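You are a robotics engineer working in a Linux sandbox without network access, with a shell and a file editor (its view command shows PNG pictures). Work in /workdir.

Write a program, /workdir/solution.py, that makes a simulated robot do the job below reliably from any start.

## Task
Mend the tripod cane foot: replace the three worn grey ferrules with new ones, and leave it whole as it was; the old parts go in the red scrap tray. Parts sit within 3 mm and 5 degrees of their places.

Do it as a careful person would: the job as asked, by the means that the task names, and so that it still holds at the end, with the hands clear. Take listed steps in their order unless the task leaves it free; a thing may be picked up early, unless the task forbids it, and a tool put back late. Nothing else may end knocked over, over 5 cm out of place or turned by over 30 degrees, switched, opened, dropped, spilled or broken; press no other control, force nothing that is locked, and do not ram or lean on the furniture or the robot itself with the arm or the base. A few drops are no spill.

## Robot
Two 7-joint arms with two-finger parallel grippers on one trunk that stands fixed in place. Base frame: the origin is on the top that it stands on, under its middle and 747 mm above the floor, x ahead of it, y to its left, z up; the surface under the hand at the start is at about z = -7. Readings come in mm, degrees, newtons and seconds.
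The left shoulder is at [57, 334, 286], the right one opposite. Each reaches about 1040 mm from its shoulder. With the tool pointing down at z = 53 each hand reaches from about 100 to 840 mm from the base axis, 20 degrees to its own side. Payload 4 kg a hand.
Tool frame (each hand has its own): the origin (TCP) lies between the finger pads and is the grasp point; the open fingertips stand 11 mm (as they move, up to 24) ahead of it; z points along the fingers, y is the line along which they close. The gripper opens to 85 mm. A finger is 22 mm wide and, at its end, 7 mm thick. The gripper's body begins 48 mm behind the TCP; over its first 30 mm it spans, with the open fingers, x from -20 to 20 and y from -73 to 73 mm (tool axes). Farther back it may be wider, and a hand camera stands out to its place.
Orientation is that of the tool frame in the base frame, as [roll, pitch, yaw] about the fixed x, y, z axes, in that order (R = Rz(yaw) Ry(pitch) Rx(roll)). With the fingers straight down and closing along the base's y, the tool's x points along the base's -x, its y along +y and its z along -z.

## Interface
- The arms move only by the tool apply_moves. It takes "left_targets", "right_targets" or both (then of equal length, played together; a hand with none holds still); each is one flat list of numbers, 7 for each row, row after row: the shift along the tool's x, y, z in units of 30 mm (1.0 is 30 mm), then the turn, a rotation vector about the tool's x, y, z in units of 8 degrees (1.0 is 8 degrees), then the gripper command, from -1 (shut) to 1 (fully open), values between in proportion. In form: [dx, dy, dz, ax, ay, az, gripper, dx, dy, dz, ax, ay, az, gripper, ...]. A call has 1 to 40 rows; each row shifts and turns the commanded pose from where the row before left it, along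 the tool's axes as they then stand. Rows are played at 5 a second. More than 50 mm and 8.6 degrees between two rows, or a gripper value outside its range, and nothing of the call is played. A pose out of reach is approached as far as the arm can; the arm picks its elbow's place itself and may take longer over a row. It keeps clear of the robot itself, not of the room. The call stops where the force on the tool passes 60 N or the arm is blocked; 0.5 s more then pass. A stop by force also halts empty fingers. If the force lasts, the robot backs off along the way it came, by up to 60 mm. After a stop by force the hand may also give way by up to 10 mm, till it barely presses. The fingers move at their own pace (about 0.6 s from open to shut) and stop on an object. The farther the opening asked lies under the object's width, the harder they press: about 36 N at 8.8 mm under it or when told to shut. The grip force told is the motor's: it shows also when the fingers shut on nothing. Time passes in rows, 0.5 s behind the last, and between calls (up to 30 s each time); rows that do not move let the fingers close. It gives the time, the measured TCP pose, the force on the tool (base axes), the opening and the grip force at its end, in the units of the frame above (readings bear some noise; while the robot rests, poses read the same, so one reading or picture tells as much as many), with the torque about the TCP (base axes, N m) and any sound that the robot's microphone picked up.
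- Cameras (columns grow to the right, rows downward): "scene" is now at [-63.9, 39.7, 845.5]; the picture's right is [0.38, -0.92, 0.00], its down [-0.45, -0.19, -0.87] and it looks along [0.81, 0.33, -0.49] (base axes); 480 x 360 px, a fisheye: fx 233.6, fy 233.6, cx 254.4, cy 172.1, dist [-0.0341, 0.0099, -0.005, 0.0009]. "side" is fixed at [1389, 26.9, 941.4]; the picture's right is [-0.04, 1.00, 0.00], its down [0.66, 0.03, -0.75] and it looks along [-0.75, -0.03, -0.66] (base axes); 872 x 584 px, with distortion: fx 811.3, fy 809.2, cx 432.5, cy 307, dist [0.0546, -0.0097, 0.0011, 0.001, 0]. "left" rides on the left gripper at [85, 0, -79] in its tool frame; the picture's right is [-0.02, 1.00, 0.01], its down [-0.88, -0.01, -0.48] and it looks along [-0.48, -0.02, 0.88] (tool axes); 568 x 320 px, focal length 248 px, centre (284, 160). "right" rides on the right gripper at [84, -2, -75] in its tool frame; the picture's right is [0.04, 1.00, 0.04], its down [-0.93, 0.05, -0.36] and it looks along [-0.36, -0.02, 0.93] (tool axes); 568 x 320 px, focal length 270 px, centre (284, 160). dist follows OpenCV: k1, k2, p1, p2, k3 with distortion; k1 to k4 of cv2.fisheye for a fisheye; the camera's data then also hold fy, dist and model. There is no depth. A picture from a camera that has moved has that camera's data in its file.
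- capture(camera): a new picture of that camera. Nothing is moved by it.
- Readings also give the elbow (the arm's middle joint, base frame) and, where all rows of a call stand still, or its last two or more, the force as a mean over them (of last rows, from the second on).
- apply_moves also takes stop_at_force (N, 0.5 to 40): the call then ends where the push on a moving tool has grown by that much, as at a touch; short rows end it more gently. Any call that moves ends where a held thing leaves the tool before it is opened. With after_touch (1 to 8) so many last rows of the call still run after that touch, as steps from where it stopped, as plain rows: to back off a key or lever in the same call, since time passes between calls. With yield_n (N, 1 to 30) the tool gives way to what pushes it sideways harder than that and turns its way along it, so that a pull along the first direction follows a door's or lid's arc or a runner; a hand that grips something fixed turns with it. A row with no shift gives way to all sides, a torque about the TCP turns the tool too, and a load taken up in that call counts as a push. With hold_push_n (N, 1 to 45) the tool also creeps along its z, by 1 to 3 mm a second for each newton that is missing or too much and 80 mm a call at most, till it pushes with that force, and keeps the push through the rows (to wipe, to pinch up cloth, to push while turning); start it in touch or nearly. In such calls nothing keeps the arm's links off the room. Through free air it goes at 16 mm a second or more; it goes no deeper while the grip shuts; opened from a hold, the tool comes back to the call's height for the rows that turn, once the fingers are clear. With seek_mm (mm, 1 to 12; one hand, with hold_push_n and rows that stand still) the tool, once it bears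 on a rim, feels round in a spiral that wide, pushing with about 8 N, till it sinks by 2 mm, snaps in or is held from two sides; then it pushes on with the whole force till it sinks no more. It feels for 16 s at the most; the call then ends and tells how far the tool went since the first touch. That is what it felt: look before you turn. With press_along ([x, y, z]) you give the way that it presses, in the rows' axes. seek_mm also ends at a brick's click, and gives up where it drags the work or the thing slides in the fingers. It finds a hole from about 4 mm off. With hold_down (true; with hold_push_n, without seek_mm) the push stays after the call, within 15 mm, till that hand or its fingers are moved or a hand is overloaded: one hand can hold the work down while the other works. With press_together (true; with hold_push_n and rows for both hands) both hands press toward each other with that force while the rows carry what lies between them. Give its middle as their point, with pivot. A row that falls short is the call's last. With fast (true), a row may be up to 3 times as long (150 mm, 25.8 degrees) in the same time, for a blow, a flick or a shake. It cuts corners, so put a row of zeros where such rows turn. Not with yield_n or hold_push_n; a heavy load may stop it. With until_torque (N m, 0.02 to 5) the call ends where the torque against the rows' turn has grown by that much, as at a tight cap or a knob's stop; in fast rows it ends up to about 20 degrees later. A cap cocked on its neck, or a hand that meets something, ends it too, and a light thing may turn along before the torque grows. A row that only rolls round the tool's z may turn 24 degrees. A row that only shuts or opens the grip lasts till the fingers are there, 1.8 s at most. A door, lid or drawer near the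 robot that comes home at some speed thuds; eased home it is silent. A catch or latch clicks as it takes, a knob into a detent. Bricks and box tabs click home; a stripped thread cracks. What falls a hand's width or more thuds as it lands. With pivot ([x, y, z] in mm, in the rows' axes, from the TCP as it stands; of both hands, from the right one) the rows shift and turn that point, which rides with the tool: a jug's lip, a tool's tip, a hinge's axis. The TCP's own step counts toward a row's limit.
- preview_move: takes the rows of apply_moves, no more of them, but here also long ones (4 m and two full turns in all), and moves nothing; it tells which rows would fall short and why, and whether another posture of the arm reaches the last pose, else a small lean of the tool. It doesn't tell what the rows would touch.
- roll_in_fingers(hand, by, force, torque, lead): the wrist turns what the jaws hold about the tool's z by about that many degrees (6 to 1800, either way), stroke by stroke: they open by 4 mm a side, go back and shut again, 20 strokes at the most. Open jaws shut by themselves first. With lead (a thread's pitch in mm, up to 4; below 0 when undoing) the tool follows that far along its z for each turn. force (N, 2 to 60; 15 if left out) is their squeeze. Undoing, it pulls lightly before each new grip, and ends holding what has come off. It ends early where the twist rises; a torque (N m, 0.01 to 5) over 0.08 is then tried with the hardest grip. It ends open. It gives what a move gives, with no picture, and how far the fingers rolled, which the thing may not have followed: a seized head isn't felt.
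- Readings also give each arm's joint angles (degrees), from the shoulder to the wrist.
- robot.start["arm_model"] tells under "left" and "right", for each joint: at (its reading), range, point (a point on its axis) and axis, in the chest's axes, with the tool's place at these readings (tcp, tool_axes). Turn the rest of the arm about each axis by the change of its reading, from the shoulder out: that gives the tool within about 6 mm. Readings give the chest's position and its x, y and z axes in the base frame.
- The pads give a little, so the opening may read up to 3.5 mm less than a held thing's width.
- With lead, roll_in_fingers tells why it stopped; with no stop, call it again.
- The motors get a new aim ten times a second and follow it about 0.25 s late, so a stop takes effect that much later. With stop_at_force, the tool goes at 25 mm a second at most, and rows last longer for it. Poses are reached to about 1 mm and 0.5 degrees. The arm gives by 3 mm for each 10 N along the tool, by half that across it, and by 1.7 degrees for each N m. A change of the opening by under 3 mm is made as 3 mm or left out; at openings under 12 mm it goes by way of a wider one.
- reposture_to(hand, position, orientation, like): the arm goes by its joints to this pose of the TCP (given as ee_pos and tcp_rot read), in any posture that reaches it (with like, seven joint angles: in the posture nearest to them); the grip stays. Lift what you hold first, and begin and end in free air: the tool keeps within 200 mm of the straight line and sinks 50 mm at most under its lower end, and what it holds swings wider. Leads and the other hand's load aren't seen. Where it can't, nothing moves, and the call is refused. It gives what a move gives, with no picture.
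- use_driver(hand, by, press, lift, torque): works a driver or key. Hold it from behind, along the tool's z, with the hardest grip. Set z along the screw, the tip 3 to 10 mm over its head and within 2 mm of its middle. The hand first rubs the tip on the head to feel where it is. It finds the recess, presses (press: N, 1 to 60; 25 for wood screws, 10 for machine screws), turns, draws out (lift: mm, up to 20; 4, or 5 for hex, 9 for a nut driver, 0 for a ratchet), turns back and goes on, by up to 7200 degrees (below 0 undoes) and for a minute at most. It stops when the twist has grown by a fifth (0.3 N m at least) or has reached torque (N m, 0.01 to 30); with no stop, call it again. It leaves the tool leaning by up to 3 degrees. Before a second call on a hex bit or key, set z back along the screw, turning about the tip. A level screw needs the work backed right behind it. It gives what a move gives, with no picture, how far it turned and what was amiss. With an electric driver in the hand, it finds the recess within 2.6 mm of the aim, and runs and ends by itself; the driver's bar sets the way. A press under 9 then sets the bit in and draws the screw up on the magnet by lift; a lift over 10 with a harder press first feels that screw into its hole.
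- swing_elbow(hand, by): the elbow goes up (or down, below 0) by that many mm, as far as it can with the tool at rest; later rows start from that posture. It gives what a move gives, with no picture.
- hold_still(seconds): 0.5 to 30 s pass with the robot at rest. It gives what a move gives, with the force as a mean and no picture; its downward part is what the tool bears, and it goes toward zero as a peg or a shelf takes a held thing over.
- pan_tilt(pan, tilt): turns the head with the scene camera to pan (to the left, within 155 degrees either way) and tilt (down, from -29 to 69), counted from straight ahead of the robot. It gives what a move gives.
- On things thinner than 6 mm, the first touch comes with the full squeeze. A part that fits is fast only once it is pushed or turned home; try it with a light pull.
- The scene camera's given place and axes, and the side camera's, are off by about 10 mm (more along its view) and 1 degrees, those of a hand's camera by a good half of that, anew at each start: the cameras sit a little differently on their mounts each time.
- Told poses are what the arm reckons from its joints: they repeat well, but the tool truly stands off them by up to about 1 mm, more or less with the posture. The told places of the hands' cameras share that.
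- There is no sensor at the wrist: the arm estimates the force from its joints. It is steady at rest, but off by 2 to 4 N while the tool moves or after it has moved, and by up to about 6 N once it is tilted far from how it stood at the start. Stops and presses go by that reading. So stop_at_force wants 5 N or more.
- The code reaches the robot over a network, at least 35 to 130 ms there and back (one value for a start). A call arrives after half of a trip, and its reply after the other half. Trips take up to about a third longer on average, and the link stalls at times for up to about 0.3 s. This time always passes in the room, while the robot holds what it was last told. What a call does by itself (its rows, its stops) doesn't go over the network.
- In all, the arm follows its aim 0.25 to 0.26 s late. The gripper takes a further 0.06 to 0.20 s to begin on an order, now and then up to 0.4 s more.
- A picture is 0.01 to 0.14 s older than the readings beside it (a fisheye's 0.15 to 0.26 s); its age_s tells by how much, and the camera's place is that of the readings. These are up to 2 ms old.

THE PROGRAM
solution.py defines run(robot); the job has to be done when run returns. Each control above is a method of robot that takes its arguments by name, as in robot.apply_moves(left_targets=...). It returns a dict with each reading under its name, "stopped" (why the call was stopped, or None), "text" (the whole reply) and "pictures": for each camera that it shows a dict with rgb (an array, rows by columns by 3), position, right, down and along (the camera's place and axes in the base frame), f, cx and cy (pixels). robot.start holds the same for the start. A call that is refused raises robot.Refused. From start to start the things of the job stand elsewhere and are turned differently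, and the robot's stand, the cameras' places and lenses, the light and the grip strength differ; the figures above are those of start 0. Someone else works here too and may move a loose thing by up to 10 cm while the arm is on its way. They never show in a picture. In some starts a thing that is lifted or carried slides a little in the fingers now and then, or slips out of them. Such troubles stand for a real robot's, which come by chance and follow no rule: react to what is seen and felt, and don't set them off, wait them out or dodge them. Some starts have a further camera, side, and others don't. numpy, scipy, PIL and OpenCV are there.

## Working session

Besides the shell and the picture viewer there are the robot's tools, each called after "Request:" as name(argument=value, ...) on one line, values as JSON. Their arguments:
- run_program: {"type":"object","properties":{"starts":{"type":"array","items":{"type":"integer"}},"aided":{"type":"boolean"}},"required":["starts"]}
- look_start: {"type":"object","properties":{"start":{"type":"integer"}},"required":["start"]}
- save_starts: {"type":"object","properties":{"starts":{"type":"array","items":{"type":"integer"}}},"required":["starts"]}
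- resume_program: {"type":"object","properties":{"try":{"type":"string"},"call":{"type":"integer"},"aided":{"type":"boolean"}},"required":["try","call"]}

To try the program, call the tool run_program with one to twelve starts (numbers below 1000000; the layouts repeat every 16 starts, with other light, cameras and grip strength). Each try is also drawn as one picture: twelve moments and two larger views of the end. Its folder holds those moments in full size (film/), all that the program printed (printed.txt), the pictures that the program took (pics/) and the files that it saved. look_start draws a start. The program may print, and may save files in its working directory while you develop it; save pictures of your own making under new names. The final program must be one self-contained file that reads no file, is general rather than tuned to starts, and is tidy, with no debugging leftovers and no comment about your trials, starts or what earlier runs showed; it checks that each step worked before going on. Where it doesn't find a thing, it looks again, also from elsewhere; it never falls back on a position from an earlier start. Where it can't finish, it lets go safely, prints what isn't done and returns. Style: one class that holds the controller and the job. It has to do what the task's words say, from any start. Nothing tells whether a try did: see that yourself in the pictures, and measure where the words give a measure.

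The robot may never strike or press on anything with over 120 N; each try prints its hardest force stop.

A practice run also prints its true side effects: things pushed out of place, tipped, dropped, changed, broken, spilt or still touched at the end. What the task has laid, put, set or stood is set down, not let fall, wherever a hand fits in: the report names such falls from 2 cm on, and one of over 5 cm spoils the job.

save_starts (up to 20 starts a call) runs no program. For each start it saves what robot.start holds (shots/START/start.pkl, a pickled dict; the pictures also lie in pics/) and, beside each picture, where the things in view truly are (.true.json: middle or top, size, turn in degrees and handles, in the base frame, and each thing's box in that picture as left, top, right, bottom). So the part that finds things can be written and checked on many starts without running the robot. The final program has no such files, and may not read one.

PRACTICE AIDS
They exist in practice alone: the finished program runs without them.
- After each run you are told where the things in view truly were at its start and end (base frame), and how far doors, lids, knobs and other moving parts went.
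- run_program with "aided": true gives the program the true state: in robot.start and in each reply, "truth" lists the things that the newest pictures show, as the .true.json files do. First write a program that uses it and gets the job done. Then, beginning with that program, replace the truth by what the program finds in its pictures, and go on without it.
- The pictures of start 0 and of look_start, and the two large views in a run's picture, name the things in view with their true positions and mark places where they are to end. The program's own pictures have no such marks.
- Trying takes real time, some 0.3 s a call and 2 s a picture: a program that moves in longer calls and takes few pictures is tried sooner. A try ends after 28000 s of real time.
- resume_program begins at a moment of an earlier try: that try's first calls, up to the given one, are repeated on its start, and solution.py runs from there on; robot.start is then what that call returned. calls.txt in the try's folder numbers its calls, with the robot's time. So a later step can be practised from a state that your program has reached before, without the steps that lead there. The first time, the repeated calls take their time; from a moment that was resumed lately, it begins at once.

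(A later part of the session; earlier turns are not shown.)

Request:
run_program(starts=[4800,4801,4802,4803,4804,4805,4806,4807,4809,4811,4813,4815])

```text
start 4800: the program ran to its end; ended at 573 s after 349 calls; force stops 0; side effects: none; picture: runs/023_start4800/film.png
truly, at the start (base frame, mm): new black ferrule middle [698.0, 190.0, 21.0], turned -128.0 degrees; new black ferrule middle [708.0, 73.0, 21.0], turned 115.0 degrees; new black ferrule middle [504.0, 135.0, 21.0], turned 67.0 degrees; worn grey ferrule middle [617.0, -87.0, 91.0], turned 92.0 degrees; worn grey ferrule middle [612.0, 77.0, 91.0], turned 92.0 degrees; worn grey ferrule middle [473.0, -9.0, 91.0], turned 92.0 degrees; scrap top [607.0, -198.0, 7.0], turned -97.0 degrees; muscle stimulator middle [353.0, -378.0, 51.0], turned 2.0 degrees; tripod cane foot middle [543.0, -7.0, 52.0], turned 92.0 degrees; red scrap tray middle [607.0, -198.0, 18.0], turned -97.0 degrees; suction unit middle [613.0, -370.0, 51.0], turned 2.0 degrees; cane repair board middle [568.0, -6.0, 13.0], turned 92.0 degrees
truly, at the end (base frame, mm): new black ferrule middle [617.0, -87.0, 91.0], turned -136.0 degrees; new black ferrule middle [613.0, 77.0, 91.0], turned 53.0 degrees; new black ferrule middle [473.0, -8.0, 91.0], turned 58.0 degrees; worn grey ferrule middle [650.0, -188.0, 25.0], turned 48.0 degrees; worn grey ferrule middle [557.0, -207.0, 25.0], turned 137.0 degrees; worn grey ferrule middle [604.0, -183.0, 25.0], turned 17.0 degrees; scrap top [607.0, -198.0, 7.0], turned -97.0 degrees; muscle stimulator middle [353.0, -378.0, 51.0], turned 2.0 degrees; blue shorts middle [546.0, 433.0, 25.0], its own corners (two of the hem, then the upper outer ends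) [[597.0, 426.0, -6.0], [587.0, 545.0, -6.0], [478.0, 555.0, -2.0], [457.0, 405.0, -4.0]], the middle of its top edge [525.0, 511.0, -6.0], 19% lying open; suction unit middle [613.0, -370.0, 51.0], turned 2.0 degrees; electrotherapy board middle [486.0, -464.0, -2.0], turned 2.0 degrees; yellow lead middle [487.0, -503.0, 5.0]; black lead middle [478.0, -519.0, 8.0]; green lead middle [479.0, -523.0, 9.0]; red lead middle [488.0, -544.0, 5.0]; green plug middle [284.0, -459.0, 10.0], turned 25.0 degrees
263 Setback: stopped in row 7 (left hand): the held thing left the tool; the commanded pose is now the measured one
349 Done: new ferrules fitted, worn ones in the tray.
349 end ['new', 'new', 'new'] cpu 21

start 4801: the program ran to its end; ended at 487 s after 311 calls; force stops 0; side effects: none; picture: runs/023_start4801/film.png
truly, at the start (base frame, mm): new black ferrule middle [590.0, -79.0, 25.0], turned -125.0 degrees; new black ferrule middle [564.0, 72.0, 25.0], turned -4.0 degrees; new black ferrule middle [412.0, 219.0, 25.0], turned -22.0 degrees; worn grey ferrule middle [519.0, -94.0, 95.0], turned 102.0 degrees; worn grey ferrule middle [486.0, 67.0, 95.0], turned 102.0 degrees; worn grey ferrule middle [364.0, -42.0, 95.0], turned 102.0 degrees; scrap top [476.0, -228.0, 11.0], turned -73.0 degrees; tripod cane foot middle [433.0, -28.0, 56.0], turned 102.0 degrees; red scrap tray middle [476.0, -228.0, 22.0], turned -73.0 degrees; cane repair board middle [457.0, -23.0, 17.0], turned 102.0 degrees; suction unit middle [565.0, -373.0, 55.0], turned 12.0 degrees; blue shorts middle [358.0, 405.0, 29.0], its own corners (two of the hem, then the upper outer ends) [[410.0, 407.0, -2.0], [379.0, 523.0, -2.0], [271.0, 514.0, 2.0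], [276.0, 362.0, 0.0]], the middle of its top edge [324.0, 479.0, -2.0], 19% lying open; muscle stimulator middle [310.0, -426.0, 55.0], turned 12.0 degrees; green lead middle [456.0, -486.0, 9.0]
truly, at the end (base frame, mm): new black ferrule middle [518.0, -94.0, 95.0], turned -95.0 degrees; new black ferrule middle [487.0, 67.0, 95.0], turned 30.0 degrees; new black ferrule middle [363.0, -41.0, 95.0], turned -23.0 degrees; worn grey ferrule middle [524.0, -224.0, 29.0], turned 61.0 degrees; worn grey ferrule middle [425.0, -225.0, 29.0], turned 146.0 degrees; worn grey ferrule middle [470.0, -210.0, 29.0], turned 171.0 degrees; scrap top [476.0, -229.0, 11.0], turned -73.0 degrees; suction unit middle [565.0, -373.0, 55.0], turned 12.0 degrees; blue shorts middle [358.0, 405.0, 29.0], its own corners (two of the hem, then the upper outer ends) [[410.0, 407.0, -2.0], [379.0, 523.0, -2.0], [271.0, 514.0, 2.0], [276.0, 362.0, 0.0]], the middle of its top edge [324.0, 479.0, -2.0], 19% lying open; muscle stimulator middle [310.0, -426.0, 55.0], turned 12.0 degrees; green lead middle [456.0, -486.0, 9.0]; red scrap tray middle [476.0, -229.0, 22.0], turned -73.0 degrees; electrotherapy board middle [456.0, -488.0, 2.0], turned 12.0 degrees; yellow lead middle [462.0, -509.0, 9.0]; black lead middle [450.0, -553.0, 11.0]; red lead middle [465.0, -572.0, 9.0]
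311 Done: new ferrules fitted, worn ones in the tray.
311 end ['new', 'new', 'new'] cpu 12

start 4802: the program ran to its end; ended at 841 s after 512 calls; force stops 0; side effects: none; picture: runs/023_start4802/film.png
truly, at the start (base frame, mm): new black ferrule middle [591.0, 38.0, 22.0], turned -86.0 degrees; new black ferrule middle [612.0, 143.0, 22.0], turned -34.0 degrees; new black ferrule middle [522.0, 208.0, 22.0], turned -110.0 degrees; worn grey ferrule middle [546.0, -115.0, 92.0], turned 94.0 degrees; worn grey ferrule middle [534.0, 48.0, 92.0], turned 94.0 degrees; worn grey ferrule middle [398.0, -43.0, 92.0], turned 94.0 degrees; scrap top [487.0, -210.0, 8.0], turned -93.0 degrees; tripod cane foot middle [469.0, -38.0, 53.0], turned 94.0 degrees; red scrap tray middle [487.0, -210.0, 19.0], turned -93.0 degrees; cane repair board middle [493.0, -37.0, 14.0], turned 94.0 degrees; suction unit middle [554.0, -398.0, 52.0], turned 4.0 degrees; muscle stimulator middle [294.0, -417.0, 52.0], turned 4.0 degrees; blue shorts middle [453.0, 401.0, 27.0], its own corners (two of the hem, then the upper outer ends) [[504.0, 396.0, -5.0], [489.0, 515.0, -5.0], [380.0, 520.0, -1.0], [365.0, 369.0, -3.0]], the middle of its top edge [429.0, 478.0, -5.0], 19% lying open
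truly, at the end (base frame, mm): new black ferrule middle [544.0, -117.0, 92.0], turned -19.0 degrees; new black ferrule middle [400.0, -40.0, 92.0], turned -68.0 degrees; new black ferrule middle [539.0, 47.0, 92.0], turned -171.0 degrees; worn grey ferrule middle [534.0, -223.0, 26.0], turned 167.0 degrees; worn grey ferrule middle [440.0, -189.0, 26.0], turned 107.0 degrees; worn grey ferrule middle [487.0, -220.0, 26.0], turned 55.0 degrees; scrap top [489.0, -210.0, 8.0], turned -93.0 degrees; suction unit middle [554.0, -398.0, 52.0], turned 4.0 degrees; blue shorts middle [453.0, 401.0, 26.0], its own corners (two of the hem, then the upper outer ends) [[504.0, 396.0, -5.0], [489.0, 515.0, -5.0], [380.0, 520.0, -1.0], [365.0, 369.0, -3.0]], the middle of its top edge [429.0, 478.0, -5.0], 19% lying open; muscle stimulator middle [294.0, -417.0, 52.0], turned 4.0 degrees; green lead middle [434.0, -502.0, 7.0]; electrotherapy board middle [430.0, -497.0, -1.0], turned 4.0 degrees; red scrap tray middle [489.0, -210.0, 19.0], turned -93.0 degrees; yellow lead middle [424.0, -532.0, 7.0]; black lead middle [430.0, -579.0, 9.0]; green plug middle [662.0, -479.0, 11.0], turned -81.0 degrees
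86 Setback: stopped in row 2 (right hand): the held thing left the tool; the commanded pose is now the measured one
328 Setback: stopped in row 5 (left hand): the held thing left the tool; the commanded pose is now the measured one
512 Done: new ferrules fitted, worn ones in the tray.
512 end ['new', 'new', 'new'] cpu 47

start 4803: the program ran to its end; ended at 546 s after 345 calls; force stops 0; side effects: none; picture: runs/023_start4803/film.png
truly, at the start (base frame, mm): new black ferrule middle [678.0, 20.0, 27.0], turned -23.0 degrees; new black ferrule middle [686.0, 138.0, 27.0], turned 102.0 degrees; new black ferrule middle [444.0, 110.0, 27.0], turned 158.0 degrees; worn grey ferrule middle [617.0, -55.0, 97.0], turned 100.0 degrees; worn grey ferrule middle [588.0, 107.0, 97.0], turned 100.0 degrees; worn grey ferrule middle [463.0, 0.0, 97.0], turned 100.0 degrees; scrap top [590.0, -166.0, 13.0], turned -83.0 degrees; tripod cane foot middle [533.0, 13.0, 58.0], turned 100.0 degrees; red scrap tray middle [590.0, -166.0, 24.0], turned -83.0 degrees; blue shorts middle [468.0, 448.0, 32.0], its own corners (two of the hem, then the upper outer ends) [[520.0, 449.0, 0.0], [492.0, 565.0, 0.0], [383.0, 558.0, 4.0], [385.0, 407.0, 2.0]], the middle of its top edge [436.0, 522.0, 0.0], 19% lying open; muscle stimulator middle [401.0, -382.0, 57.0], turned 10.0 degrees; cane repair board middle [556.0, 17.0, 19.0], turned 100.0 degrees; suction unit middle [656.0, -335.0, 57.0], turned 10.0 degrees; green lead middle [531.0, -445.0, 12.0]; electrotherapy board middle [545.0, -447.0, 4.0], turned 10.0 degrees
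truly, at the end (base frame, mm): new black ferrule middle [596.0, 105.0, 97.0], turned -49.0 degrees; new black ferrule middle [615.0, -57.0, 97.0], turned 112.0 degrees; new black ferrule middle [465.0, 7.0, 97.0], turned 152.0 degrees; worn grey ferrule middle [637.0, -146.0, 31.0], turned 68.0 degrees; worn grey ferrule middle [540.0, -157.0, 31.0], turned 127.0 degrees; worn grey ferrule middle [587.0, -151.0, 31.0], turned 160.0 degrees; scrap top [591.0, -164.0, 13.0], turned -84.0 degrees; muscle stimulator middle [401.0, -382.0, 57.0], turned 10.0 degrees; blue shorts middle [468.0, 448.0, 32.0], its own corners (two of the hem, then the upper outer ends) [[520.0, 449.0, 0.0], [492.0, 565.0, 0.0], [383.0, 558.0, 4.0], [385.0, 407.0, 2.0]], the middle of its top edge [436.0, 522.0, 0.0], 19% lying open; green lead middle [531.0, -445.0, 12.0]; electrotherapy board middle [545.0, -447.0, 4.0], turned 10.0 degrees; suction unit middle [656.0, -335.0, 57.0], turned 10.0 degrees; yellow lead middle [538.0, -498.0, 13.0]; black lead middle [569.0, -522.0, 14.0]; red lead middle [559.0, -528.0, 12.0]; green plug middle [319.0, -487.0, 16.0], turned 100.0 degrees
169 Setback: a new ferrule is not where it was
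345 Done: new ferrules fitted, worn ones in the tray.
345 end ['new', 'new', 'new'] cpu 15

start 4804: the program ran to its end; ended at 560 s after 336 calls; force stops 0; side effects: none; picture: runs/023_start4804/film.png
truly, at the start (base frame, mm): new black ferrule middle [582.0, 155.0, 19.0], turned 71.0 degrees; new black ferrule middle [501.0, 149.0, 19.0], turned 170.0 degrees; new black ferrule middle [385.0, 163.0, 19.0], turned 114.0 degrees; worn grey ferrule middle [533.0, -90.0, 89.0], turned 102.0 degrees; worn grey ferrule middle [499.0, 70.0, 89.0], turned 102.0 degrees; worn grey ferrule middle [377.0, -39.0, 89.0], turned 102.0 degrees; scrap top [487.0, -188.0, 4.0], turned -86.0 degrees; tripod cane foot middle [446.0, -25.0, 49.0], turned 102.0 degrees; cane repair board middle [470.0, -20.0, 10.0], turned 102.0 degrees; red scrap tray middle [487.0, -188.0, 15.0], turned -86.0 degrees; blue shorts middle [370.0, 408.0, 23.0], its own corners (two of the hem, then the upper outer ends) [[422.0, 411.0, -8.0], [390.0, 526.0, -8.0], [282.0, 516.0, -5.0], [288.0, 365.0, -7.0]], the middle of its top edge [336.0, 481.0, -8.0], 19% lying open; muscle stimulator middle [326.0, -424.0, 49.0], turned 12.0 degrees
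truly, at the end (base frame, mm): new black ferrule middle [535.0, -88.0, 89.0], turned 72.0 degrees; new black ferrule middle [379.0, -39.0, 89.0], turned 142.0 degrees; new black ferrule middle [500.0, 72.0, 89.0], turned 87.0 degrees; worn grey ferrule middle [536.0, -194.0, 23.0], turned 40.0 degrees; worn grey ferrule middle [440.0, -174.0, 23.0], turned 132.0 degrees; worn grey ferrule middle [488.0, -171.0, 23.0], turned 177.0 degrees; scrap top [488.0, -186.0, 4.0], turned -86.0 degrees; suction unit middle [580.0, -370.0, 49.0], turned 12.0 degrees; blue shorts middle [370.0, 408.0, 23.0], its own corners (two of the hem, then the upper outer ends) [[422.0, 411.0, -8.0], [390.0, 526.0, -8.0], [282.0, 516.0, -5.0], [288.0, 365.0, -7.0]], the middle of its top edge [336.0, 481.0, -8.0], 19% lying open; muscle stimulator middle [326.0, -424.0, 49.0], turned 12.0 degrees; green lead middle [472.0, -486.0, 3.0]; yellow lead middle [480.0, -498.0, 4.0]; electrotherapy board middle [471.0, -485.0, -5.0], turned 12.0 degrees; black lead middle [477.0, -537.0, 3.0]; red scrap tray middle [488.0, -186.0, 15.0], turned -86.0 degrees; red lead middle [482.0, -567.0, 3.0]
336 Done: new ferrules fitted, worn ones in the tray.
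336 end ['new', 'new', 'new'] cpu 12

start 4805: the program ran to its end; ended at 546 s after 327 calls; force stops 0; side effects: none; picture: runs/023_start4805/film.png
truly, at the start (base frame, mm): new black ferrule middle [598.0, 95.0, 19.0], turned 74.0 degrees; new black ferrule middle [539.0, 182.0, 19.0], turned 41.0 degrees; new black ferrule middle [355.0, 6.0, 19.0], turned 116.0 degrees; worn grey ferrule middle [621.0, -61.0, 89.0], turned 121.0 degrees; worn grey ferrule middle [537.0, 80.0, 89.0], turned 121.0 degrees; worn grey ferrule middle [457.0, -63.0, 89.0], turned 121.0 degrees; scrap top [629.0, -181.0, 5.0], turned 134.0 degrees; tripod cane foot middle [518.0, -27.0, 50.0], turned 121.0 degrees; blue shorts middle [306.0, 359.0, 24.0], its own corners (two of the hem, then the upper outer ends) [[355.0, 377.0, -8.0], [288.0, 477.0, -8.0], [188.0, 433.0, -4.0], [242.0, 291.0, -6.0]], the middle of its top edge [251.0, 417.0, -8.0], 19% lying open; red scrap tray middle [629.0, -181.0, 16.0], turned 134.0 degrees; muscle stimulator middle [531.0, -443.0, 49.0], turned 31.0 degrees; cane repair board middle [539.0, -15.0, 11.0], turned 121.0 degrees
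truly, at the end (base frame, mm): new black ferrule middle [539.0, 79.0, 89.0], turned 104.0 degrees; new black ferrule middle [621.0, -63.0, 89.0], turned 41.0 degrees; new black ferrule middle [457.0, -63.0, 89.0], turned 128.0 degrees; worn grey ferrule middle [671.0, -155.0, 23.0], turned 106.0 degrees; worn grey ferrule middle [582.0, -201.0, 23.0], turned -134.0 degrees; worn grey ferrule middle [617.0, -168.0, 23.0], turned 30.0 degrees; scrap top [629.0, -181.0, 5.0], turned 134.0 degrees; muscle stimulator middle [531.0, -443.0, 49.0], turned 31.0 degrees; blue shorts middle [306.0, 359.0, 24.0], its own corners (two of the hem, then the upper outer ends) [[355.0, 377.0, -8.0], [288.0, 477.0, -8.0], [188.0, 433.0, -4.0], [242.0, 291.0, -6.0]], the middle of its top edge [251.0, 417.0, -8.0], 19% lying open; yellow plug middle [505.0, -599.0, 8.0], turned 113.0 degrees; red scrap tray middle [629.0, -181.0, 16.0], turned 134.0 degrees; electrotherapy board middle [689.0, -454.0, -4.0], turned 31.0 degrees; yellow lead middle [691.0, -483.0, 4.0]; suction unit middle [755.0, -311.0, 49.0], turned 31.0 degrees; black plug middle [522.0, -622.0, 8.0], turned -59.0 degrees; green lead middle [708.0, -490.0, 7.0]
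327 Done: new ferrules fitted, worn ones in the tray.
327 end ['new', 'new', 'new'] cpu 12

start 4806: the program ran to its end; ended at 517 s after 324 calls; force stops 0; side effects: none; picture: runs/023_start4806/film.png
truly, at the start (base frame, mm): new black ferrule middle [620.0, 105.0, 27.0], turned -30.0 degrees; new black ferrule middle [502.0, 128.0, 27.0], turned -21.0 degrees; new black ferrule middle [401.0, 133.0, 27.0], turned -130.0 degrees; worn grey ferrule middle [619.0, -120.0, 97.0], turned 95.0 degrees; worn grey ferrule middle [604.0, 44.0, 97.0], turned 95.0 degrees; worn grey ferrule middle [470.0, -50.0, 97.0], turned 95.0 degrees; scrap top [578.0, -231.0, 12.0], turned 102.0 degrees; tripod cane foot middle [540.0, -44.0, 57.0], turned 95.0 degrees; blue shorts middle [517.0, 395.0, 31.0], its own corners (two of the hem, then the upper outer ends) [[568.0, 391.0, 0.0], [551.0, 509.0, 0.0], [442.0, 513.0, 3.0], [430.0, 362.0, 1.0]], the middle of its top edge [492.0, 472.0, 0.0], 19% lying open; cane repair board middle [565.0, -42.0, 18.0], turned 95.0 degrees; red scrap tray middle [578.0, -231.0, 23.0], turned 102.0 degrees; muscle stimulator middle [372.0, -425.0, 57.0], turned 5.0 degrees; suction unit middle [631.0, -403.0, 57.0], turned 5.0 degrees
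truly, at the end (base frame, mm): new black ferrule middle [606.0, 44.0, 97.0], turned -30.0 degrees; new black ferrule middle [471.0, -50.0, 97.0], turned -35.0 degrees; new black ferrule middle [620.0, -119.0, 97.0], turned -97.0 degrees; worn grey ferrule middle [619.0, -207.0, 31.0], turned 66.0 degrees; worn grey ferrule middle [529.0, -226.0, 31.0], turned 142.0 degrees; worn grey ferrule middle [575.0, -214.0, 31.0], turned 5.0 degrees; scrap top [579.0, -231.0, 12.0], turned 102.0 degrees; muscle stimulator middle [372.0, -425.0, 57.0], turned 5.0 degrees; blue shorts middle [517.0, 395.0, 31.0], its own corners (two of the hem, then the upper outer ends) [[568.0, 391.0, 0.0], [551.0, 509.0, 0.0], [442.0, 513.0, 3.0], [430.0, 362.0, 1.0]], the middle of its top edge [492.0, 472.0, 0.0], 19% lying open; suction unit middle [631.0, -403.0, 57.0], turned 5.0 degrees; green lead middle [514.0, -511.0, 11.0]; electrotherapy board middle [510.0, -504.0, 3.0], turned 5.0 degrees; red scrap tray middle [579.0, -231.0, 23.0], turned 102.0 degrees; yellow lead middle [506.0, -539.0, 11.0]; black lead middle [515.0, -574.0, 11.0]; red lead middle [518.0, -594.0, 11.0]
324 Done: new ferrules fitted, worn ones in the tray.
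324 end ['new', 'new', 'new'] cpu 12

start 4807: the program ran to its end; ended at 511 s after 314 calls; force stops 0; side effects: none; picture: runs/023_start4807/film.png
truly, at the start (base frame, mm): new black ferrule middle [612.0, -37.0, 24.0], turned 96.0 degrees; new black ferrule middle [485.0, 184.0, 24.0], turned -114.0 degrees; new black ferrule middle [377.0, 142.0, 24.0], turned 83.0 degrees; worn grey ferrule middle [550.0, -130.0, 94.0], turned 95.0 degrees; worn grey ferrule middle [535.0, 34.0, 94.0], turned 95.0 degrees; worn grey ferrule middle [401.0, -61.0, 94.0], turned 95.0 degrees; scrap top [486.0, -230.0, 9.0], turned -83.0 degrees; red scrap tray middle [486.0, -230.0, 20.0], turned -83.0 degrees; tripod cane foot middle [472.0, -55.0, 54.0], turned 95.0 degrees; blue shorts middle [447.0, 385.0, 28.0], its own corners (two of the hem, then the upper outer ends) [[498.0, 381.0, -4.0], [481.0, 499.0, -4.0], [372.0, 502.0, 0.0], [360.0, 351.0, -2.0]], the middle of its top edge [421.0, 461.0, -4.0], 19% lying open; muscle stimulator middle [304.0, -436.0, 54.0], turned 5.0 degrees; suction unit middle [563.0, -413.0, 54.0], turned 5.0 degrees; cane repair board middle [496.0, -52.0, 15.0], turned 95.0 degrees
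truly, at the end (base frame, mm): new black ferrule middle [537.0, 34.0, 94.0], turned 94.0 degrees; new black ferrule middle [550.0, -130.0, 94.0], turned -116.0 degrees; new black ferrule middle [402.0, -59.0, 94.0], turned 69.0 degrees; worn grey ferrule middle [535.0, -236.0, 28.0], turned 35.0 degrees; worn grey ferrule middle [438.0, -219.0, 28.0], turned 125.0 degrees; worn grey ferrule middle [511.0, -198.0, 28.0], turned 5.0 degrees; scrap top [486.0, -230.0, 9.0], turned -83.0 degrees; suction unit middle [563.0, -413.0, 54.0], turned 5.0 degrees; blue shorts middle [447.0, 385.0, 28.0], its own corners (two of the hem, then the upper outer ends) [[498.0, 381.0, -4.0], [481.0, 499.0, -4.0], [372.0, 502.0, 0.0], [360.0, 351.0, -2.0]], the middle of its top edge [421.0, 461.0, -4.0], 19% lying open; muscle stimulator middle [304.0, -436.0, 54.0], turned 5.0 degrees; red scrap tray middle [486.0, -230.0, 20.0], turned -83.0 degrees; green lead middle [447.0, -523.0, 8.0]; electrotherapy board middle [442.0, -514.0, 0.0], turned 5.0 degrees; yellow lead middle [449.0, -549.0, 8.0]; black lead middle [440.0, -578.0, 8.0]; green plug middle [670.0, -491.0, 12.0], turned 99.0 degrees
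314 Done: new ferrules fitted, worn ones in the tray.
314 end ['new', 'new', 'new'] cpu 12

start 4809: the program ran to its end; ended at 536 s after 337 calls; force stops 0; side effects: none; picture: runs/023_start4809/film.png
truly, at the start (base frame, mm): new black ferrule middle [733.0, -44.0, 12.0], turned -135.0 degrees; new black ferrule middle [746.0, 70.0, 12.0], turned -83.0 degrees; new black ferrule middle [507.0, 217.0, 22.0], turned 45.0 degrees; worn grey ferrule middle [608.0, -127.0, 92.0], turned 86.0 degrees; worn grey ferrule middle [621.0, 37.0, 92.0], turned 86.0 degrees; worn grey ferrule middle [473.0, -34.0, 92.0], turned 86.0 degrees; scrap top [553.0, -227.0, 8.0], turned 74.0 degrees; red scrap tray middle [553.0, -227.0, 19.0], turned 74.0 degrees; tripod cane foot middle [543.0, -39.0, 53.0], turned 86.0 degrees; muscle stimulator middle [314.0, -387.0, 52.0], turned -4.0 degrees; suction unit middle [574.0, -408.0, 52.0], turned -4.0 degrees; cane repair board middle [567.0, -41.0, 14.0], turned 86.0 degrees; blue shorts middle [592.0, 398.0, 26.0], its own corners (two of the hem, then the upper outer ends) [[643.0, 385.0, -5.0], [645.0, 505.0, -5.0], [538.0, 526.0, -2.0], [501.0, 379.0, -3.0]], the middle of its top edge [580.0, 478.0, -5.0], 19% lying open; electrotherapy board middle [437.0, -487.0, -1.0], turned -4.0 degrees; green lead middle [431.0, -500.0, 6.0]
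truly, at the end (base frame, mm): new black ferrule middle [612.0, -126.0, 92.0], turned -117.0 degrees; new black ferrule middle [476.0, -34.0, 92.0], turned -129.0 degrees; new black ferrule middle [623.0, 38.0, 92.0], turned 27.0 degrees; worn grey ferrule middle [503.0, -223.0, 26.0], turned -169.0 degrees; worn grey ferrule middle [596.0, -252.0, 26.0], turned 100.0 degrees; worn grey ferrule middle [551.0, -238.0, 26.0], turned 40.0 degrees; scrap top [555.0, -227.0, 8.0], turned 74.0 degrees; suction unit middle [574.0, -408.0, 52.0], turned -4.0 degrees; muscle stimulator middle [314.0, -387.0, 52.0], turned -4.0 degrees; blue shorts middle [592.0, 398.0, 26.0], its own corners (two of the hem, then the upper outer ends) [[643.0, 385.0, -5.0], [645.0, 505.0, -5.0], [538.0, 526.0, -2.0], [501.0, 379.0, -3.0]], the middle of its top edge [580.0, 478.0, -5.0], 19% lying open; green lead middle [431.0, -500.0, 6.0]; electrotherapy board middle [437.0, -487.0, -1.0], turned -4.0 degrees; yellow lead middle [426.0, -518.0, 6.0]; red scrap tray middle [555.0, -227.0, 19.0], turned 74.0 degrees; black lead middle [422.0, -541.0, 8.0]; red lead middle [430.0, -578.0, 6.0]
337 Done: new ferrules fitted, worn ones in the tray.
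337 end ['new', 'new', 'new'] cpu 12

start 4811: the program ran to its end; ended at 467 s after 295 calls; force stops 0; side effects: none; picture: runs/023_start4811/film.png
truly, at the start (base frame, mm): new black ferrule middle [700.0, 115.0, 23.0], turned 144.0 degrees; new black ferrule middle [666.0, 54.0, 23.0], turned 138.0 degrees; new black ferrule middle [428.0, 212.0, 23.0], turned -64.0 degrees; worn grey ferrule middle [590.0, -56.0, 93.0], turned 86.0 degrees; worn grey ferrule middle [601.0, 107.0, 93.0], turned 86.0 degrees; worn grey ferrule middle [454.0, 36.0, 93.0], turned 86.0 degrees; scrap top [506.0, -151.0, 8.0], turned -94.0 degrees; tripod cane foot middle [525.0, 31.0, 53.0], turned 86.0 degrees; blue shorts middle [571.0, 468.0, 27.0], its own corners (two of the hem, then the upper outer ends) [[621.0, 456.0, -4.0], [623.0, 575.0, -4.0], [516.0, 596.0, -1.0], [480.0, 449.0, -3.0]], the middle of its top edge [558.0, 548.0, -4.0], 19% lying open; muscle stimulator middle [298.0, -319.0, 53.0], turned -4.0 degrees; cane repair board middle [549.0, 29.0, 14.0], turned 86.0 degrees; red scrap tray middle [506.0, -151.0, 19.0], turned -94.0 degrees; suction unit middle [558.0, -338.0, 53.0], turned -4.0 degrees
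truly, at the end (base frame, mm): new black ferrule middle [603.0, 108.0, 93.0], turned 114.0 degrees; new black ferrule middle [591.0, -55.0, 93.0], turned 124.0 degrees; new black ferrule middle [455.0, 36.0, 93.0], turned -60.0 degrees; worn grey ferrule middle [556.0, -136.0, 27.0], turned 41.0 degrees; worn grey ferrule middle [460.0, -130.0, 27.0], turned 113.0 degrees; worn grey ferrule middle [508.0, -132.0, 27.0], turned 56.0 degrees; scrap top [507.0, -150.0, 8.0], turned -94.0 degrees; suction unit middle [558.0, -338.0, 53.0], turned -4.0 degrees; green lead middle [422.0, -416.0, 7.0]; electrotherapy board middle [421.0, -418.0, -1.0], turned -4.0 degrees; blue shorts middle [571.0, 468.0, 27.0], its own corners (two of the hem, then the upper outer ends) [[621.0, 456.0, -4.0], [623.0, 575.0, -4.0], [516.0, 596.0, -1.0], [480.0, 449.0, -3.0]], the middle of its top edge [558.0, 548.0, -4.0], 19% lying open; yellow lead middle [408.0, -456.0, 7.0]; muscle stimulator middle [298.0, -319.0, 53.0], turned -4.0 degrees; black lead middle [419.0, -487.0, 13.0]; red lead middle [419.0, -498.0, 7.0]; blue lead middle [413.0, -540.0, 7.0]
295 Done: new ferrules fitted, worn ones in the tray.
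295 end ['new', 'new', 'new'] cpu 12

start 4813: the program ran to its end; ended at 639 s after 396 calls; force stops 0; side effects: none; picture: runs/023_start4813/film.png
truly, at the start (base frame, mm): new black ferrule middle [616.0, -100.0, 23.0], turned 174.0 degrees; new black ferrule middle [595.0, 44.0, 23.0], turned -70.0 degrees; new black ferrule middle [343.0, 171.0, 23.0], turned 108.0 degrees; worn grey ferrule middle [548.0, -79.0, 93.0], turned 98.0 degrees; worn grey ferrule middle [525.0, 83.0, 93.0], turned 98.0 degrees; worn grey ferrule middle [396.0, -18.0, 93.0], turned 98.0 degrees; scrap top [488.0, -196.0, 8.0], turned -85.0 degrees; tripod cane foot middle [466.0, -8.0, 53.0], turned 98.0 degrees; cane repair board middle [490.0, -4.0, 14.0], turned 98.0 degrees; red scrap tray middle [488.0, -196.0, 19.0], turned -85.0 degrees; blue shorts middle [419.0, 430.0, 27.0], its own corners (two of the hem, then the upper outer ends) [[471.0, 428.0, -4.0], [448.0, 546.0, -4.0], [339.0, 543.0, -1.0], [334.0, 392.0, -3.0]], the middle of its top edge [390.0, 505.0, -4.0], 19% lying open; suction unit middle [575.0, -361.0, 53.0], turned 8.0 degrees; muscle stimulator middle [318.0, -397.0, 53.0], turned 8.0 degrees
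truly, at the end (base frame, mm): new black ferrule middle [550.0, -78.0, 93.0], turned 159.0 degrees; new black ferrule middle [397.0, -18.0, 93.0], turned -71.0 degrees; new black ferrule middle [525.0, 84.0, 93.0], turned 56.0 degrees; worn grey ferrule middle [537.0, -175.0, 27.0], turned 8.0 degrees; worn grey ferrule middle [440.0, -183.0, 27.0], turned 130.0 degrees; worn grey ferrule middle [488.0, -179.0, 27.0], turned 158.0 degrees; scrap top [489.0, -196.0, 8.0], turned -85.0 degrees; suction unit middle [575.0, -361.0, 53.0], turned 8.0 degrees; blue shorts middle [419.0, 430.0, 27.0], its own corners (two of the hem, then the upper outer ends) [[471.0, 428.0, -4.0], [448.0, 546.0, -4.0], [339.0, 543.0, -1.0], [334.0, 392.0, -3.0]], the middle of its top edge [390.0, 505.0, -4.0], 19% lying open; muscle stimulator middle [318.0, -397.0, 53.0], turned 8.0 degrees; green lead middle [459.0, -484.0, 8.0]; electrotherapy board middle [459.0, -468.0, -1.0], turned 8.0 degrees; yellow lead middle [472.0, -511.0, 7.0]; red scrap tray middle [489.0, -196.0, 19.0], turned -85.0 degrees; black lead middle [474.0, -549.0, 8.0]; red lead middle [472.0, -559.0, 7.0]
81 Setback: a new ferrule is not where it was
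396 Done: new ferrules fitted, worn ones in the tray.
396 end ['new', 'new', 'new'] cpu 17

start 4815: the program ran to its end; ended at 548 s after 347 calls; force stops 0; side effects: none; picture: runs/023_start4815/film.png
truly, at the start (base frame, mm): new black ferrule middle [601.0, -47.0, 20.0], turned -123.0 degrees; new black ferrule middle [415.0, 205.0, 20.0], turned -48.0 degrees; new black ferrule middle [544.0, 250.0, 20.0], turned 101.0 degrees; worn grey ferrule middle [520.0, -90.0, 90.0], turned 99.0 degrees; worn grey ferrule middle [494.0, 72.0, 90.0], turned 99.0 degrees; worn grey ferrule middle [366.0, -31.0, 90.0], turned 99.0 degrees; scrap top [472.0, -205.0, 5.0], turned -71.0 degrees; red scrap tray middle [472.0, -205.0, 16.0], turned -71.0 degrees; suction unit middle [552.0, -371.0, 50.0], turned 9.0 degrees; tripod cane foot middle [436.0, -20.0, 50.0], turned 99.0 degrees; cane repair board middle [460.0, -16.0, 11.0], turned 99.0 degrees; blue shorts middle [382.0, 417.0, 24.0], its own corners (two of the hem, then the upper outer ends) [[434.0, 416.0, -7.0], [409.0, 533.0, -7.0], [300.0, 529.0, -4.0], [298.0, 377.0, -6.0]], the middle of its top edge [352.0, 492.0, -7.0], 19% lying open; muscle stimulator middle [295.0, -412.0, 50.0], turned 9.0 degrees; electrotherapy board middle [438.0, -480.0, -4.0], turned 9.0 degrees; green lead middle [429.0, -493.0, 6.0]; black plug middle [659.0, -475.0, 8.0], turned -45.0 degrees
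truly, at the end (base frame, mm): new black ferrule middle [495.0, 72.0, 90.0], turned -123.0 degrees; new black ferrule middle [521.0, -90.0, 90.0], turned -61.0 degrees; new black ferrule middle [368.0, -31.0, 90.0], turned 69.0 degrees; worn grey ferrule middle [524.0, -199.0, 24.0], turned 55.0 degrees; worn grey ferrule middle [422.0, -204.0, 24.0], turned -141.0 degrees; worn grey ferrule middle [468.0, -189.0, 24.0], turned -172.0 degrees; scrap top [472.0, -205.0, 5.0], turned -71.0 degrees; suction unit middle [552.0, -371.0, 50.0], turned 9.0 degrees; blue shorts middle [382.0, 417.0, 24.0], its own corners (two of the hem, then the upper outer ends) [[434.0, 416.0, -7.0], [409.0, 533.0, -7.0], [300.0, 529.0, -4.0], [298.0, 377.0, -6.0]], the middle of its top edge [352.0, 492.0, -7.0], 19% lying open; muscle stimulator middle [295.0, -412.0, 50.0], turned 9.0 degrees; green lead middle [429.0, -493.0, 6.0]; electrotherapy board middle [438.0, -480.0, -4.0], turned 9.0 degrees; yellow lead middle [436.0, -510.0, 6.0]; green plug middle [598.0, -450.0, 8.0], turned 82.0 degrees; red scrap tray middle [472.0, -205.0, 16.0], turned -71.0 degrees; yellow plug middle [631.0, -432.0, 9.0], turned 31.0 degrees
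347 Done: new ferrules fitted, worn ones in the tray.
347 end ['new', 'new', 'new'] cpu 19
```

```bash
cd /workdir; ls; ls src; cat src/mk.sh; wc -l src/*.py; cat lg.sh
```

```text
__pycache__
arm.py
caps.py
e1.py
e2.py
e3.py
e4.py
e5.py
e6.py
e7.py
e8.py
grid.py
last.sh
lay.py
lg.sh
lib.py
m0.png
m1.png
m2.png
mos.py
ov.py
pics
runs
shots
show.py
sl.py
solution.py
src
start0
summ.py
a_head.py
b_ctrl.py
c_plan.py
d_aid.py
d_see.py
e_job.py
ed.py
mk.sh
mkres.py
off.py
old
t1.py
t10.py
t11.py
t12.py
t2.py
t3.py
t4.py
t5.py
t6.py
t7.py
t8.py
t9.py
t_plan.py
x1.py
x2.py
z_dev.py
z_drop.py
cd /workdir/src; cat a_head.py b_ctrl.py c_plan.py d_see.py e_job.py $1 > ../solution.py; python3 -m py_compile ../solution.py; wc -l ../solution.py
  119 src/a_head.py
  159 src/b_ctrl.py
  283 src/c_plan.py
   72 src/d_aid.py
  362 src/d_see.py
  344 src/e_job.py
    8 src/ed.py
    5 src/mkres.py
   39 src/off.py
   22 src/t1.py
   23 src/t10.py
   24 src/t11.py
   22 src/t12.py
   18 src/t2.py
   10 src/t3.py
   11 src/t4.py
   13 src/t5.py
    8 src/t6.py
   24 src/t7.py
   28 src/t8.py
    6 src/t9.py
   27 src/t_plan.py
   12 src/x1.py
    7 src/x2.py
   52 src/z_dev.py
    1 src/z_drop.py
 1699 total
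# lg.sh run from to
awk -v a=$2 -v b=$3 '$1=="####"{if(n>=a&&n<=b)print;next}{n=$1+0} n>=a&&n<=b' runs/$1/log.txt | sed -E 's/(work|clear_away|take_stock)\///; s/mend\///; s/fetch_spare/fs/; s/ q .* de -?[0-9]+//; s/enter\///; s/travel\//t\//; s/settle_elbow/elb/; s/\[\(.*\)\]//; s/\.[0-9] / /g; s/stopped in row/row/' | cut -c1-${4:-170}
```

```bash
cd /workdir; cat src/a_head.py src/b_ctrl.py
```

```text
"""Replace the three worn ferrules of a tripod cane foot, using both arms and their hand cameras.

Lengths are in mm, angles in degrees, forces in newtons. A tool pose is (position, rotation matrix).
A ferrule's pose is (middle of its tread, unit axis from its mouth to its tread).
"""
import collections
import contextlib
import itertools
import re

import cv2
import numpy as np
from scipy import ndimage, optimize
from scipy.spatial.distance import cdist
from scipy.spatial.transform import Rotation

UP = np.array([0.0, 0.0, 1.0])
LEVEL = np.array([1.0, 1.0, 0.0])
HANDS = ("left", "right")
OTHER = {"left": "right", "right": "left"}
SIDE = {"left": 1, "right": -1}

# The robot.
SHOULDER = {hand: np.array([57.0, 334.0 * SIDE[hand], 286.0]) for hand in HANDS}
UPPER_ARM, FOREARM, WRIST = 421.0, 314.0, 310.0
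SWIVEL = 65.0  # elbows swung out this far leave the shoulder motors most force to pull with
OPEN = 50.0  # of the fingers, to go round a ferrule
FEASIBLE = 60.0  # highest cost of a plan that may be carried out
ATTEMPTS = 9  # at each part of the job

# The work. Depths count down from the tread of a fitted ferrule.
HEIGHT, HEAD, NECK = 37.0, 17.0, 13.0  # a ferrule's length and its two radii
LEG_CIRCLE, DISC, TUBE, LEG_END = 95.0, 49.0, 8.0, 6.3  # radii
LEG_END_DEPTH, TUBE_DEPTH, DISC_DEPTH, BOARD_DEPTH = 11.0, 64.0, 73.0, 107.0
BOARD_THICKNESS = 10.0
# Rings of balls that cover the foot's disc and the block under it: radius, count, depth below the disc, size.
DISC_AND_BLOCK = (14, 4, 15, 17), (33, 12, 15, 17), (45, 24, 4, 7), (55, 4, 16, 13)
PROFILE = ((0, 16), (1.5, 17), (5, 17), (8.5, 16.9), (12, 15.8), (15, 14.9), (18, 14.1), (21, 13.5), (25, 13.3),
           (29, 13.3), (33, 13.2), (36, 13.1), (37, 12.3))  # a ferrule's radius at each depth
LYING = [np.array([0.99 * np.cos(a), 0.99 * np.sin(a), 0.141]) for a in np.radians(range(0, 360, 45))]  # its axes
WORN_SPOT = (4.4, 5.1, 6.0, 6.7, 9.0), (1, -0.6, -0.6, 0, 0)  # radii and shades in the middle of a worn tread
MOUTH = (7.5, 9.0, 12.0), (-1, 1, 1)  # the same for the open end of a grey ferrule
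TRAY_HALF, TRAY_RIM, TRAY_FLOOR = np.array([85.0, 60.0]), 30.0, 4.0


class Setback(Exception):
    """A step did not work; the job looks at how things stand and tries again."""


def unit(v):
    return v / np.maximum(np.linalg.norm(v, axis=-1, keepdims=True), 1e-9)


def dot(a, b):
    return np.sum(a * b, axis=-1)


def over(x):
    return np.maximum(x, 0.0)


def wrap(angle):
    return (angle + 180.0) % 360.0 - 180.0


def azimuth(v):
    return np.degrees(np.arctan2(v[..., 1], v[..., 0]))


def heading(angle):
    a = np.radians(angle)
    return np.stack([np.cos(a), np.sin(a), 0 * a], axis=-1)


def orient(camera_side, lean=0.0, roll=0.0):
    """Tool pointing down with its camera toward an azimuth; a positive lean tips the wrist away from it."""
    return Rotation.from_euler("ZXY", [camera_side, roll, -lean], degrees=True).as_matrix() * [1, -1, -1]


def frame(axis):
    """A rotation that takes z to the axis and keeps y level."""
    return Rotation.from_euler("ZY", [np.arctan2(axis[1], axis[0]), np.arccos(np.clip(axis[2], -1, 1))]).as_matrix()


def align(a, b):
    """The shortest rotation that takes one unit vector to another."""
    normal = np.cross(a, b)
    return Rotation.from_rotvec(unit(normal) * np.arctan2(np.linalg.norm(normal), a @ b)).as_matrix()


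def alike(axis):
    """The axes that a ferrule can rest with without being tipped over."""
    return LYING if abs(axis[2]) < 0.6 else [UP * np.sign(axis[2])]


class FerruleSwap:
    def __init__(self, robot):
        self.robot = robot
        self.now = robot.start
        self.opening = {hand: robot.start[hand + "_grip_width"] for hand in HANDS}
        self.held = {hand: None for hand in HANDS}  # pose of a carried ferrule in the tool frame
        self.load = self.rest_axes = None  # its kind, and the axes it can be set down with
        self.rest = {}  # for each hand that bears on the foot, its force reading in free air
        self.hub = self.yaw = None  # middle of the three treads, azimuth of the first leg
        self.first_views = []  # pictures of the work as it was found
        self.spot_offset = None  # from the worn spot of a tread to its middle
        self.wears = ["worn"] * 3  # each leg: worn, bare or new
        self.seated = [True] * 3
        self.leg = 0  # the one being worked on
        self.tries = collections.Counter()
        self.tray = None  # middle of its floor, azimuth of its long side
        self.spares, self.scrap = [], []  # loose ferrules, new and worn
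        self.stands, self.wall = [], []  # flat places on the board, balls that cover what stands beside it
        self.aimed, self.failed = [], []  # (hand, position, rotation) of this attempt's last aim and of those that failed
        self.mount, self.mount_error = {}, {hand: np.zeros(6) for hand in HANDS}
        for hand in HANDS:
            (p, R), (place, axes) = self.pose(hand), self.told_camera(robot.capture(camera=hand)["pictures"][hand])
            self.mount[hand] = R.T @ (place - p), R.T @ axes

    # ------------------------------------------------------------------ moving

    def pose(self, hand):
        turn = Rotation.from_euler("xyz", self.now[hand + "_tcp_rot"], degrees=True)
        return np.array(self.now[hand + "_ee_pos"], float), turn.as_matrix()

    def force(self, hand):
        return np.array(self.now[hand + "_contact_force"], float) - self.rest.get(hand, 0.0)

    def width(self, hand):
        return self.now[hand + "_grip_width"]

    def carried(self, hand):
        (p, R), (tread, axis) = self.pose(hand), self.held[hand]
        return p + R @ tread, R @ axis

    def listen(self):
        """A ferrule pops as it leaves its seat and snaps as it comes home."""
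        for line in self.now["text"].splitlines():
            if line.startswith("heard"):
                for sound in re.findall("pop|snap", line):
                    self.seated[self.leg] = sound == "snap"

    def path(self, hand, goals, step, least=1):
        """Poses from the present one through the goals, turning the way that the last joint allows."""
        def split(p, R, roll):
            normal = np.cross(-UP, R[:, 2])
            swing = unit(normal) * np.arctan2(np.linalg.norm(normal), -R[2, 2])
            side = azimuth(Rotation.from_rotvec(-swing).apply(R[:, 0]))
            return np.r_[p, np.degrees(swing), wrap(side - roll) + roll]

        poses = [self.pose(hand)]
        a = split(*poses[0], -SIDE[hand] * self.now[hand + "_joint angles"][6])
        for p, R in goals:
            b = split(p, R, self.posture(hand, p, R)[3])
            n = int(np.ceil(max(least, np.linalg.norm((b - a)[:3]) / step, np.linalg.norm((b - a)[3:]) / min(8, 3 + step / 9))))
            for c in np.linspace(a, b, n + 1)[1:]:
                poses.append((c[:3], Rotation.from_rotvec(c[3:6], degrees=True).as_matrix() @ orient(c[6])))
            a = b
        return poses

    def rows(self, hand, poses):
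        grip = np.clip(self.opening[hand] / 42.5 - 1, -1, 1)
        rows = [np.r_[Ra.T @ (b - a) / 30, Rotation.from_matrix(Ra.T @ Rb).as_rotvec(degrees=True) / 8, grip]
                for (a, Ra), (b, Rb) in zip(poses, poses[1:])]
        return np.concatenate(rows).tolist()

    def play(self, paths, **options):
        """Play the hands' paths together. Returns why they were stopped, if they were."""
        rows = {hand + "_targets": self.rows(hand, poses) for hand, poses in paths.items()}
        for i in range(0, len(next(iter(rows.values()))), 7 * 40):
            self.now = self.robot.apply_moves(**{key: r[i:i + 7 * 40] for key, r in rows.items()}, **options)
            self.listen()
            if self.now["stopped"]:
                break
        return self.now["stopped"]

    def move(self, hand, *goals, step=35.0):
        """Move through free air."""
        stopped = self.play({hand: self.path(hand, goals, step)})
        if stopped:
            raise Setback(stopped)
        if np.linalg.norm(self.pose(hand)[0] - goals[-1][0]) > 8:
            raise Setback(f"the {hand} hand fell short of its goal")

    def feel(self, hand, goal, force=6.0):
        """Move slowly. Returns whether something was touched on the way."""
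        return bool(self.play({hand: self.path(hand, [goal], 2.5)}, stop_at_force=force))

    def nudge(self, shifts):
        """Shift the aims of hands that are under load by a few millimetres."""
        paths = {}
        for hand, shift in shifts.items():
            p, R = self.pose(hand)
            paths[hand] = [(p + shift * part, R) for part in np.linspace(0, 1, 4)]
        return self.play(paths)

    def yield_to(self, hand, push=0.0):
        """The shift that brings a hand's load toward a downward push and nothing sideways."""
        return np.clip((self.force(hand) - push * UP) * [0.15, 0.15, 0.4], -12, 12)

    def unload(self):
        """Ease the hands that bear on the foot until they hardly do."""
        for _ in range(7):
            if all(np.linalg.norm(self.force(hand)) < 5 for hand in self.rest):
                break
            self.nudge({hand: self.yield_to(hand) for hand in self.rest})

    def grip(self, hand, opening):
        self.opening[hand] = opening
        for _ in range(3):
            if not self.play({hand: [self.pose(hand)] * 3}):
                break
        return self.width(hand)

    def let_go(self, hand, opening):
        self.grip(hand, opening)
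        self.held[hand] = None
        self.rest.pop(hand, None)
        self.move(hand, self.backed_off(self.pose(hand), 40), step=15)

    def swivel(self, hand):
        """How far the elbow is swung out from its highest place."""
        p, R = self.pose(hand)
        line = unit(p - WRIST * R[:, 2] - SHOULDER[hand])
        outward, upper = unit(np.cross(UP, line)), self.now[hand + "_elbow"] - SHOULDER[hand]
        return SIDE[hand] * np.degrees(np.arctan2(upper @ outward, upper @ np.cross(line, outward)))

    def settle_elbow(self, hand, slack):
        if self.swivel(hand) > 8 and abs(self.swivel(hand) - SWIVEL) > slack:
            by = self.posture(hand, *self.pose(hand))[0][2] - self.now[hand + "_elbow"][2]
            if abs(by) > 10:
                self.now = self.robot.swing_elbow(hand=hand, by=float(by))

    def clear_height(self):
        return 220.0 if self.hub is None else self.hub[2] + 65

    def backed_off(self, pose, by=None):
        """A pose on the line of approach to another: so far back, or else clear above the work."""
        p, R = pose
        back = unit(UP - R[:, 2])
        return p + back * (over(self.clear_height() - p[2]) / back[2] if by is None else by), R

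    def travel(self, hand, goal):
        """Up, across and down to a pose. Turning draws the elbow in, so wide turns are made in parts."""
        way = [self.backed_off(self.pose(hand)), self.backed_off(goal), goal]
        for _ in range(6):
            poses = self.path(hand, way, 35)
            turned = np.degrees(Rotation.from_matrix([R @ poses[0][1].T for _, R in poses]).magnitude())
            if turned.max() < self.swivel(hand) - 10 or turned.max() < 40:
                break
            self.move(hand, *poses[1:np.argmax(turned >= max(35, self.swivel(hand) - 25)) + 1], step=40)
            self.settle_elbow(hand, 15)
            way[0] = self.pose(hand)
        self.move(hand, *way)
        self.settle_elbow(hand, 22)

    def rest_pose(self, hand):
        return np.array([470.0, 370.0 * SIDE[hand], 270.0]), orient(-20 * SIDE[hand], 20)

    def park(self, hand):
        """Take a hand to its place beside the work, with the elbow out."""
        p, R = self.rest_pose(hand)
        if self.hub is not None and self.swivel(hand) > 8 and np.linalg.norm(self.pose(hand)[0] - p) > 10:
            with contextlib.suppress(Setback):
                self.travel(hand, (p, R))
        angles = self.joint_angles(hand, p, R)
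        if np.linalg.norm(self.pose(hand)[0] - p) > 10 or np.abs(angles - self.now[hand + "_joint angles"]).max() > 70:
            here, turn = self.backed_off(self.pose(hand))
            if here[2] < p[2] - 30:
                self.move(hand, (here, turn), (here * LEVEL + (p[2] - 30) * UP, turn))
            self.now = self.robot.reposture_to(hand=hand, position=p.tolist(), like=angles.tolist(),
                                               orientation=Rotation.from_matrix(R).as_euler("xyz", True).tolist())

    def enter(self, hand, goal):
        """Bring one hand over the work, with the other out of its way."""
        self.park(OTHER[hand])
        self.travel(hand, goal)
```

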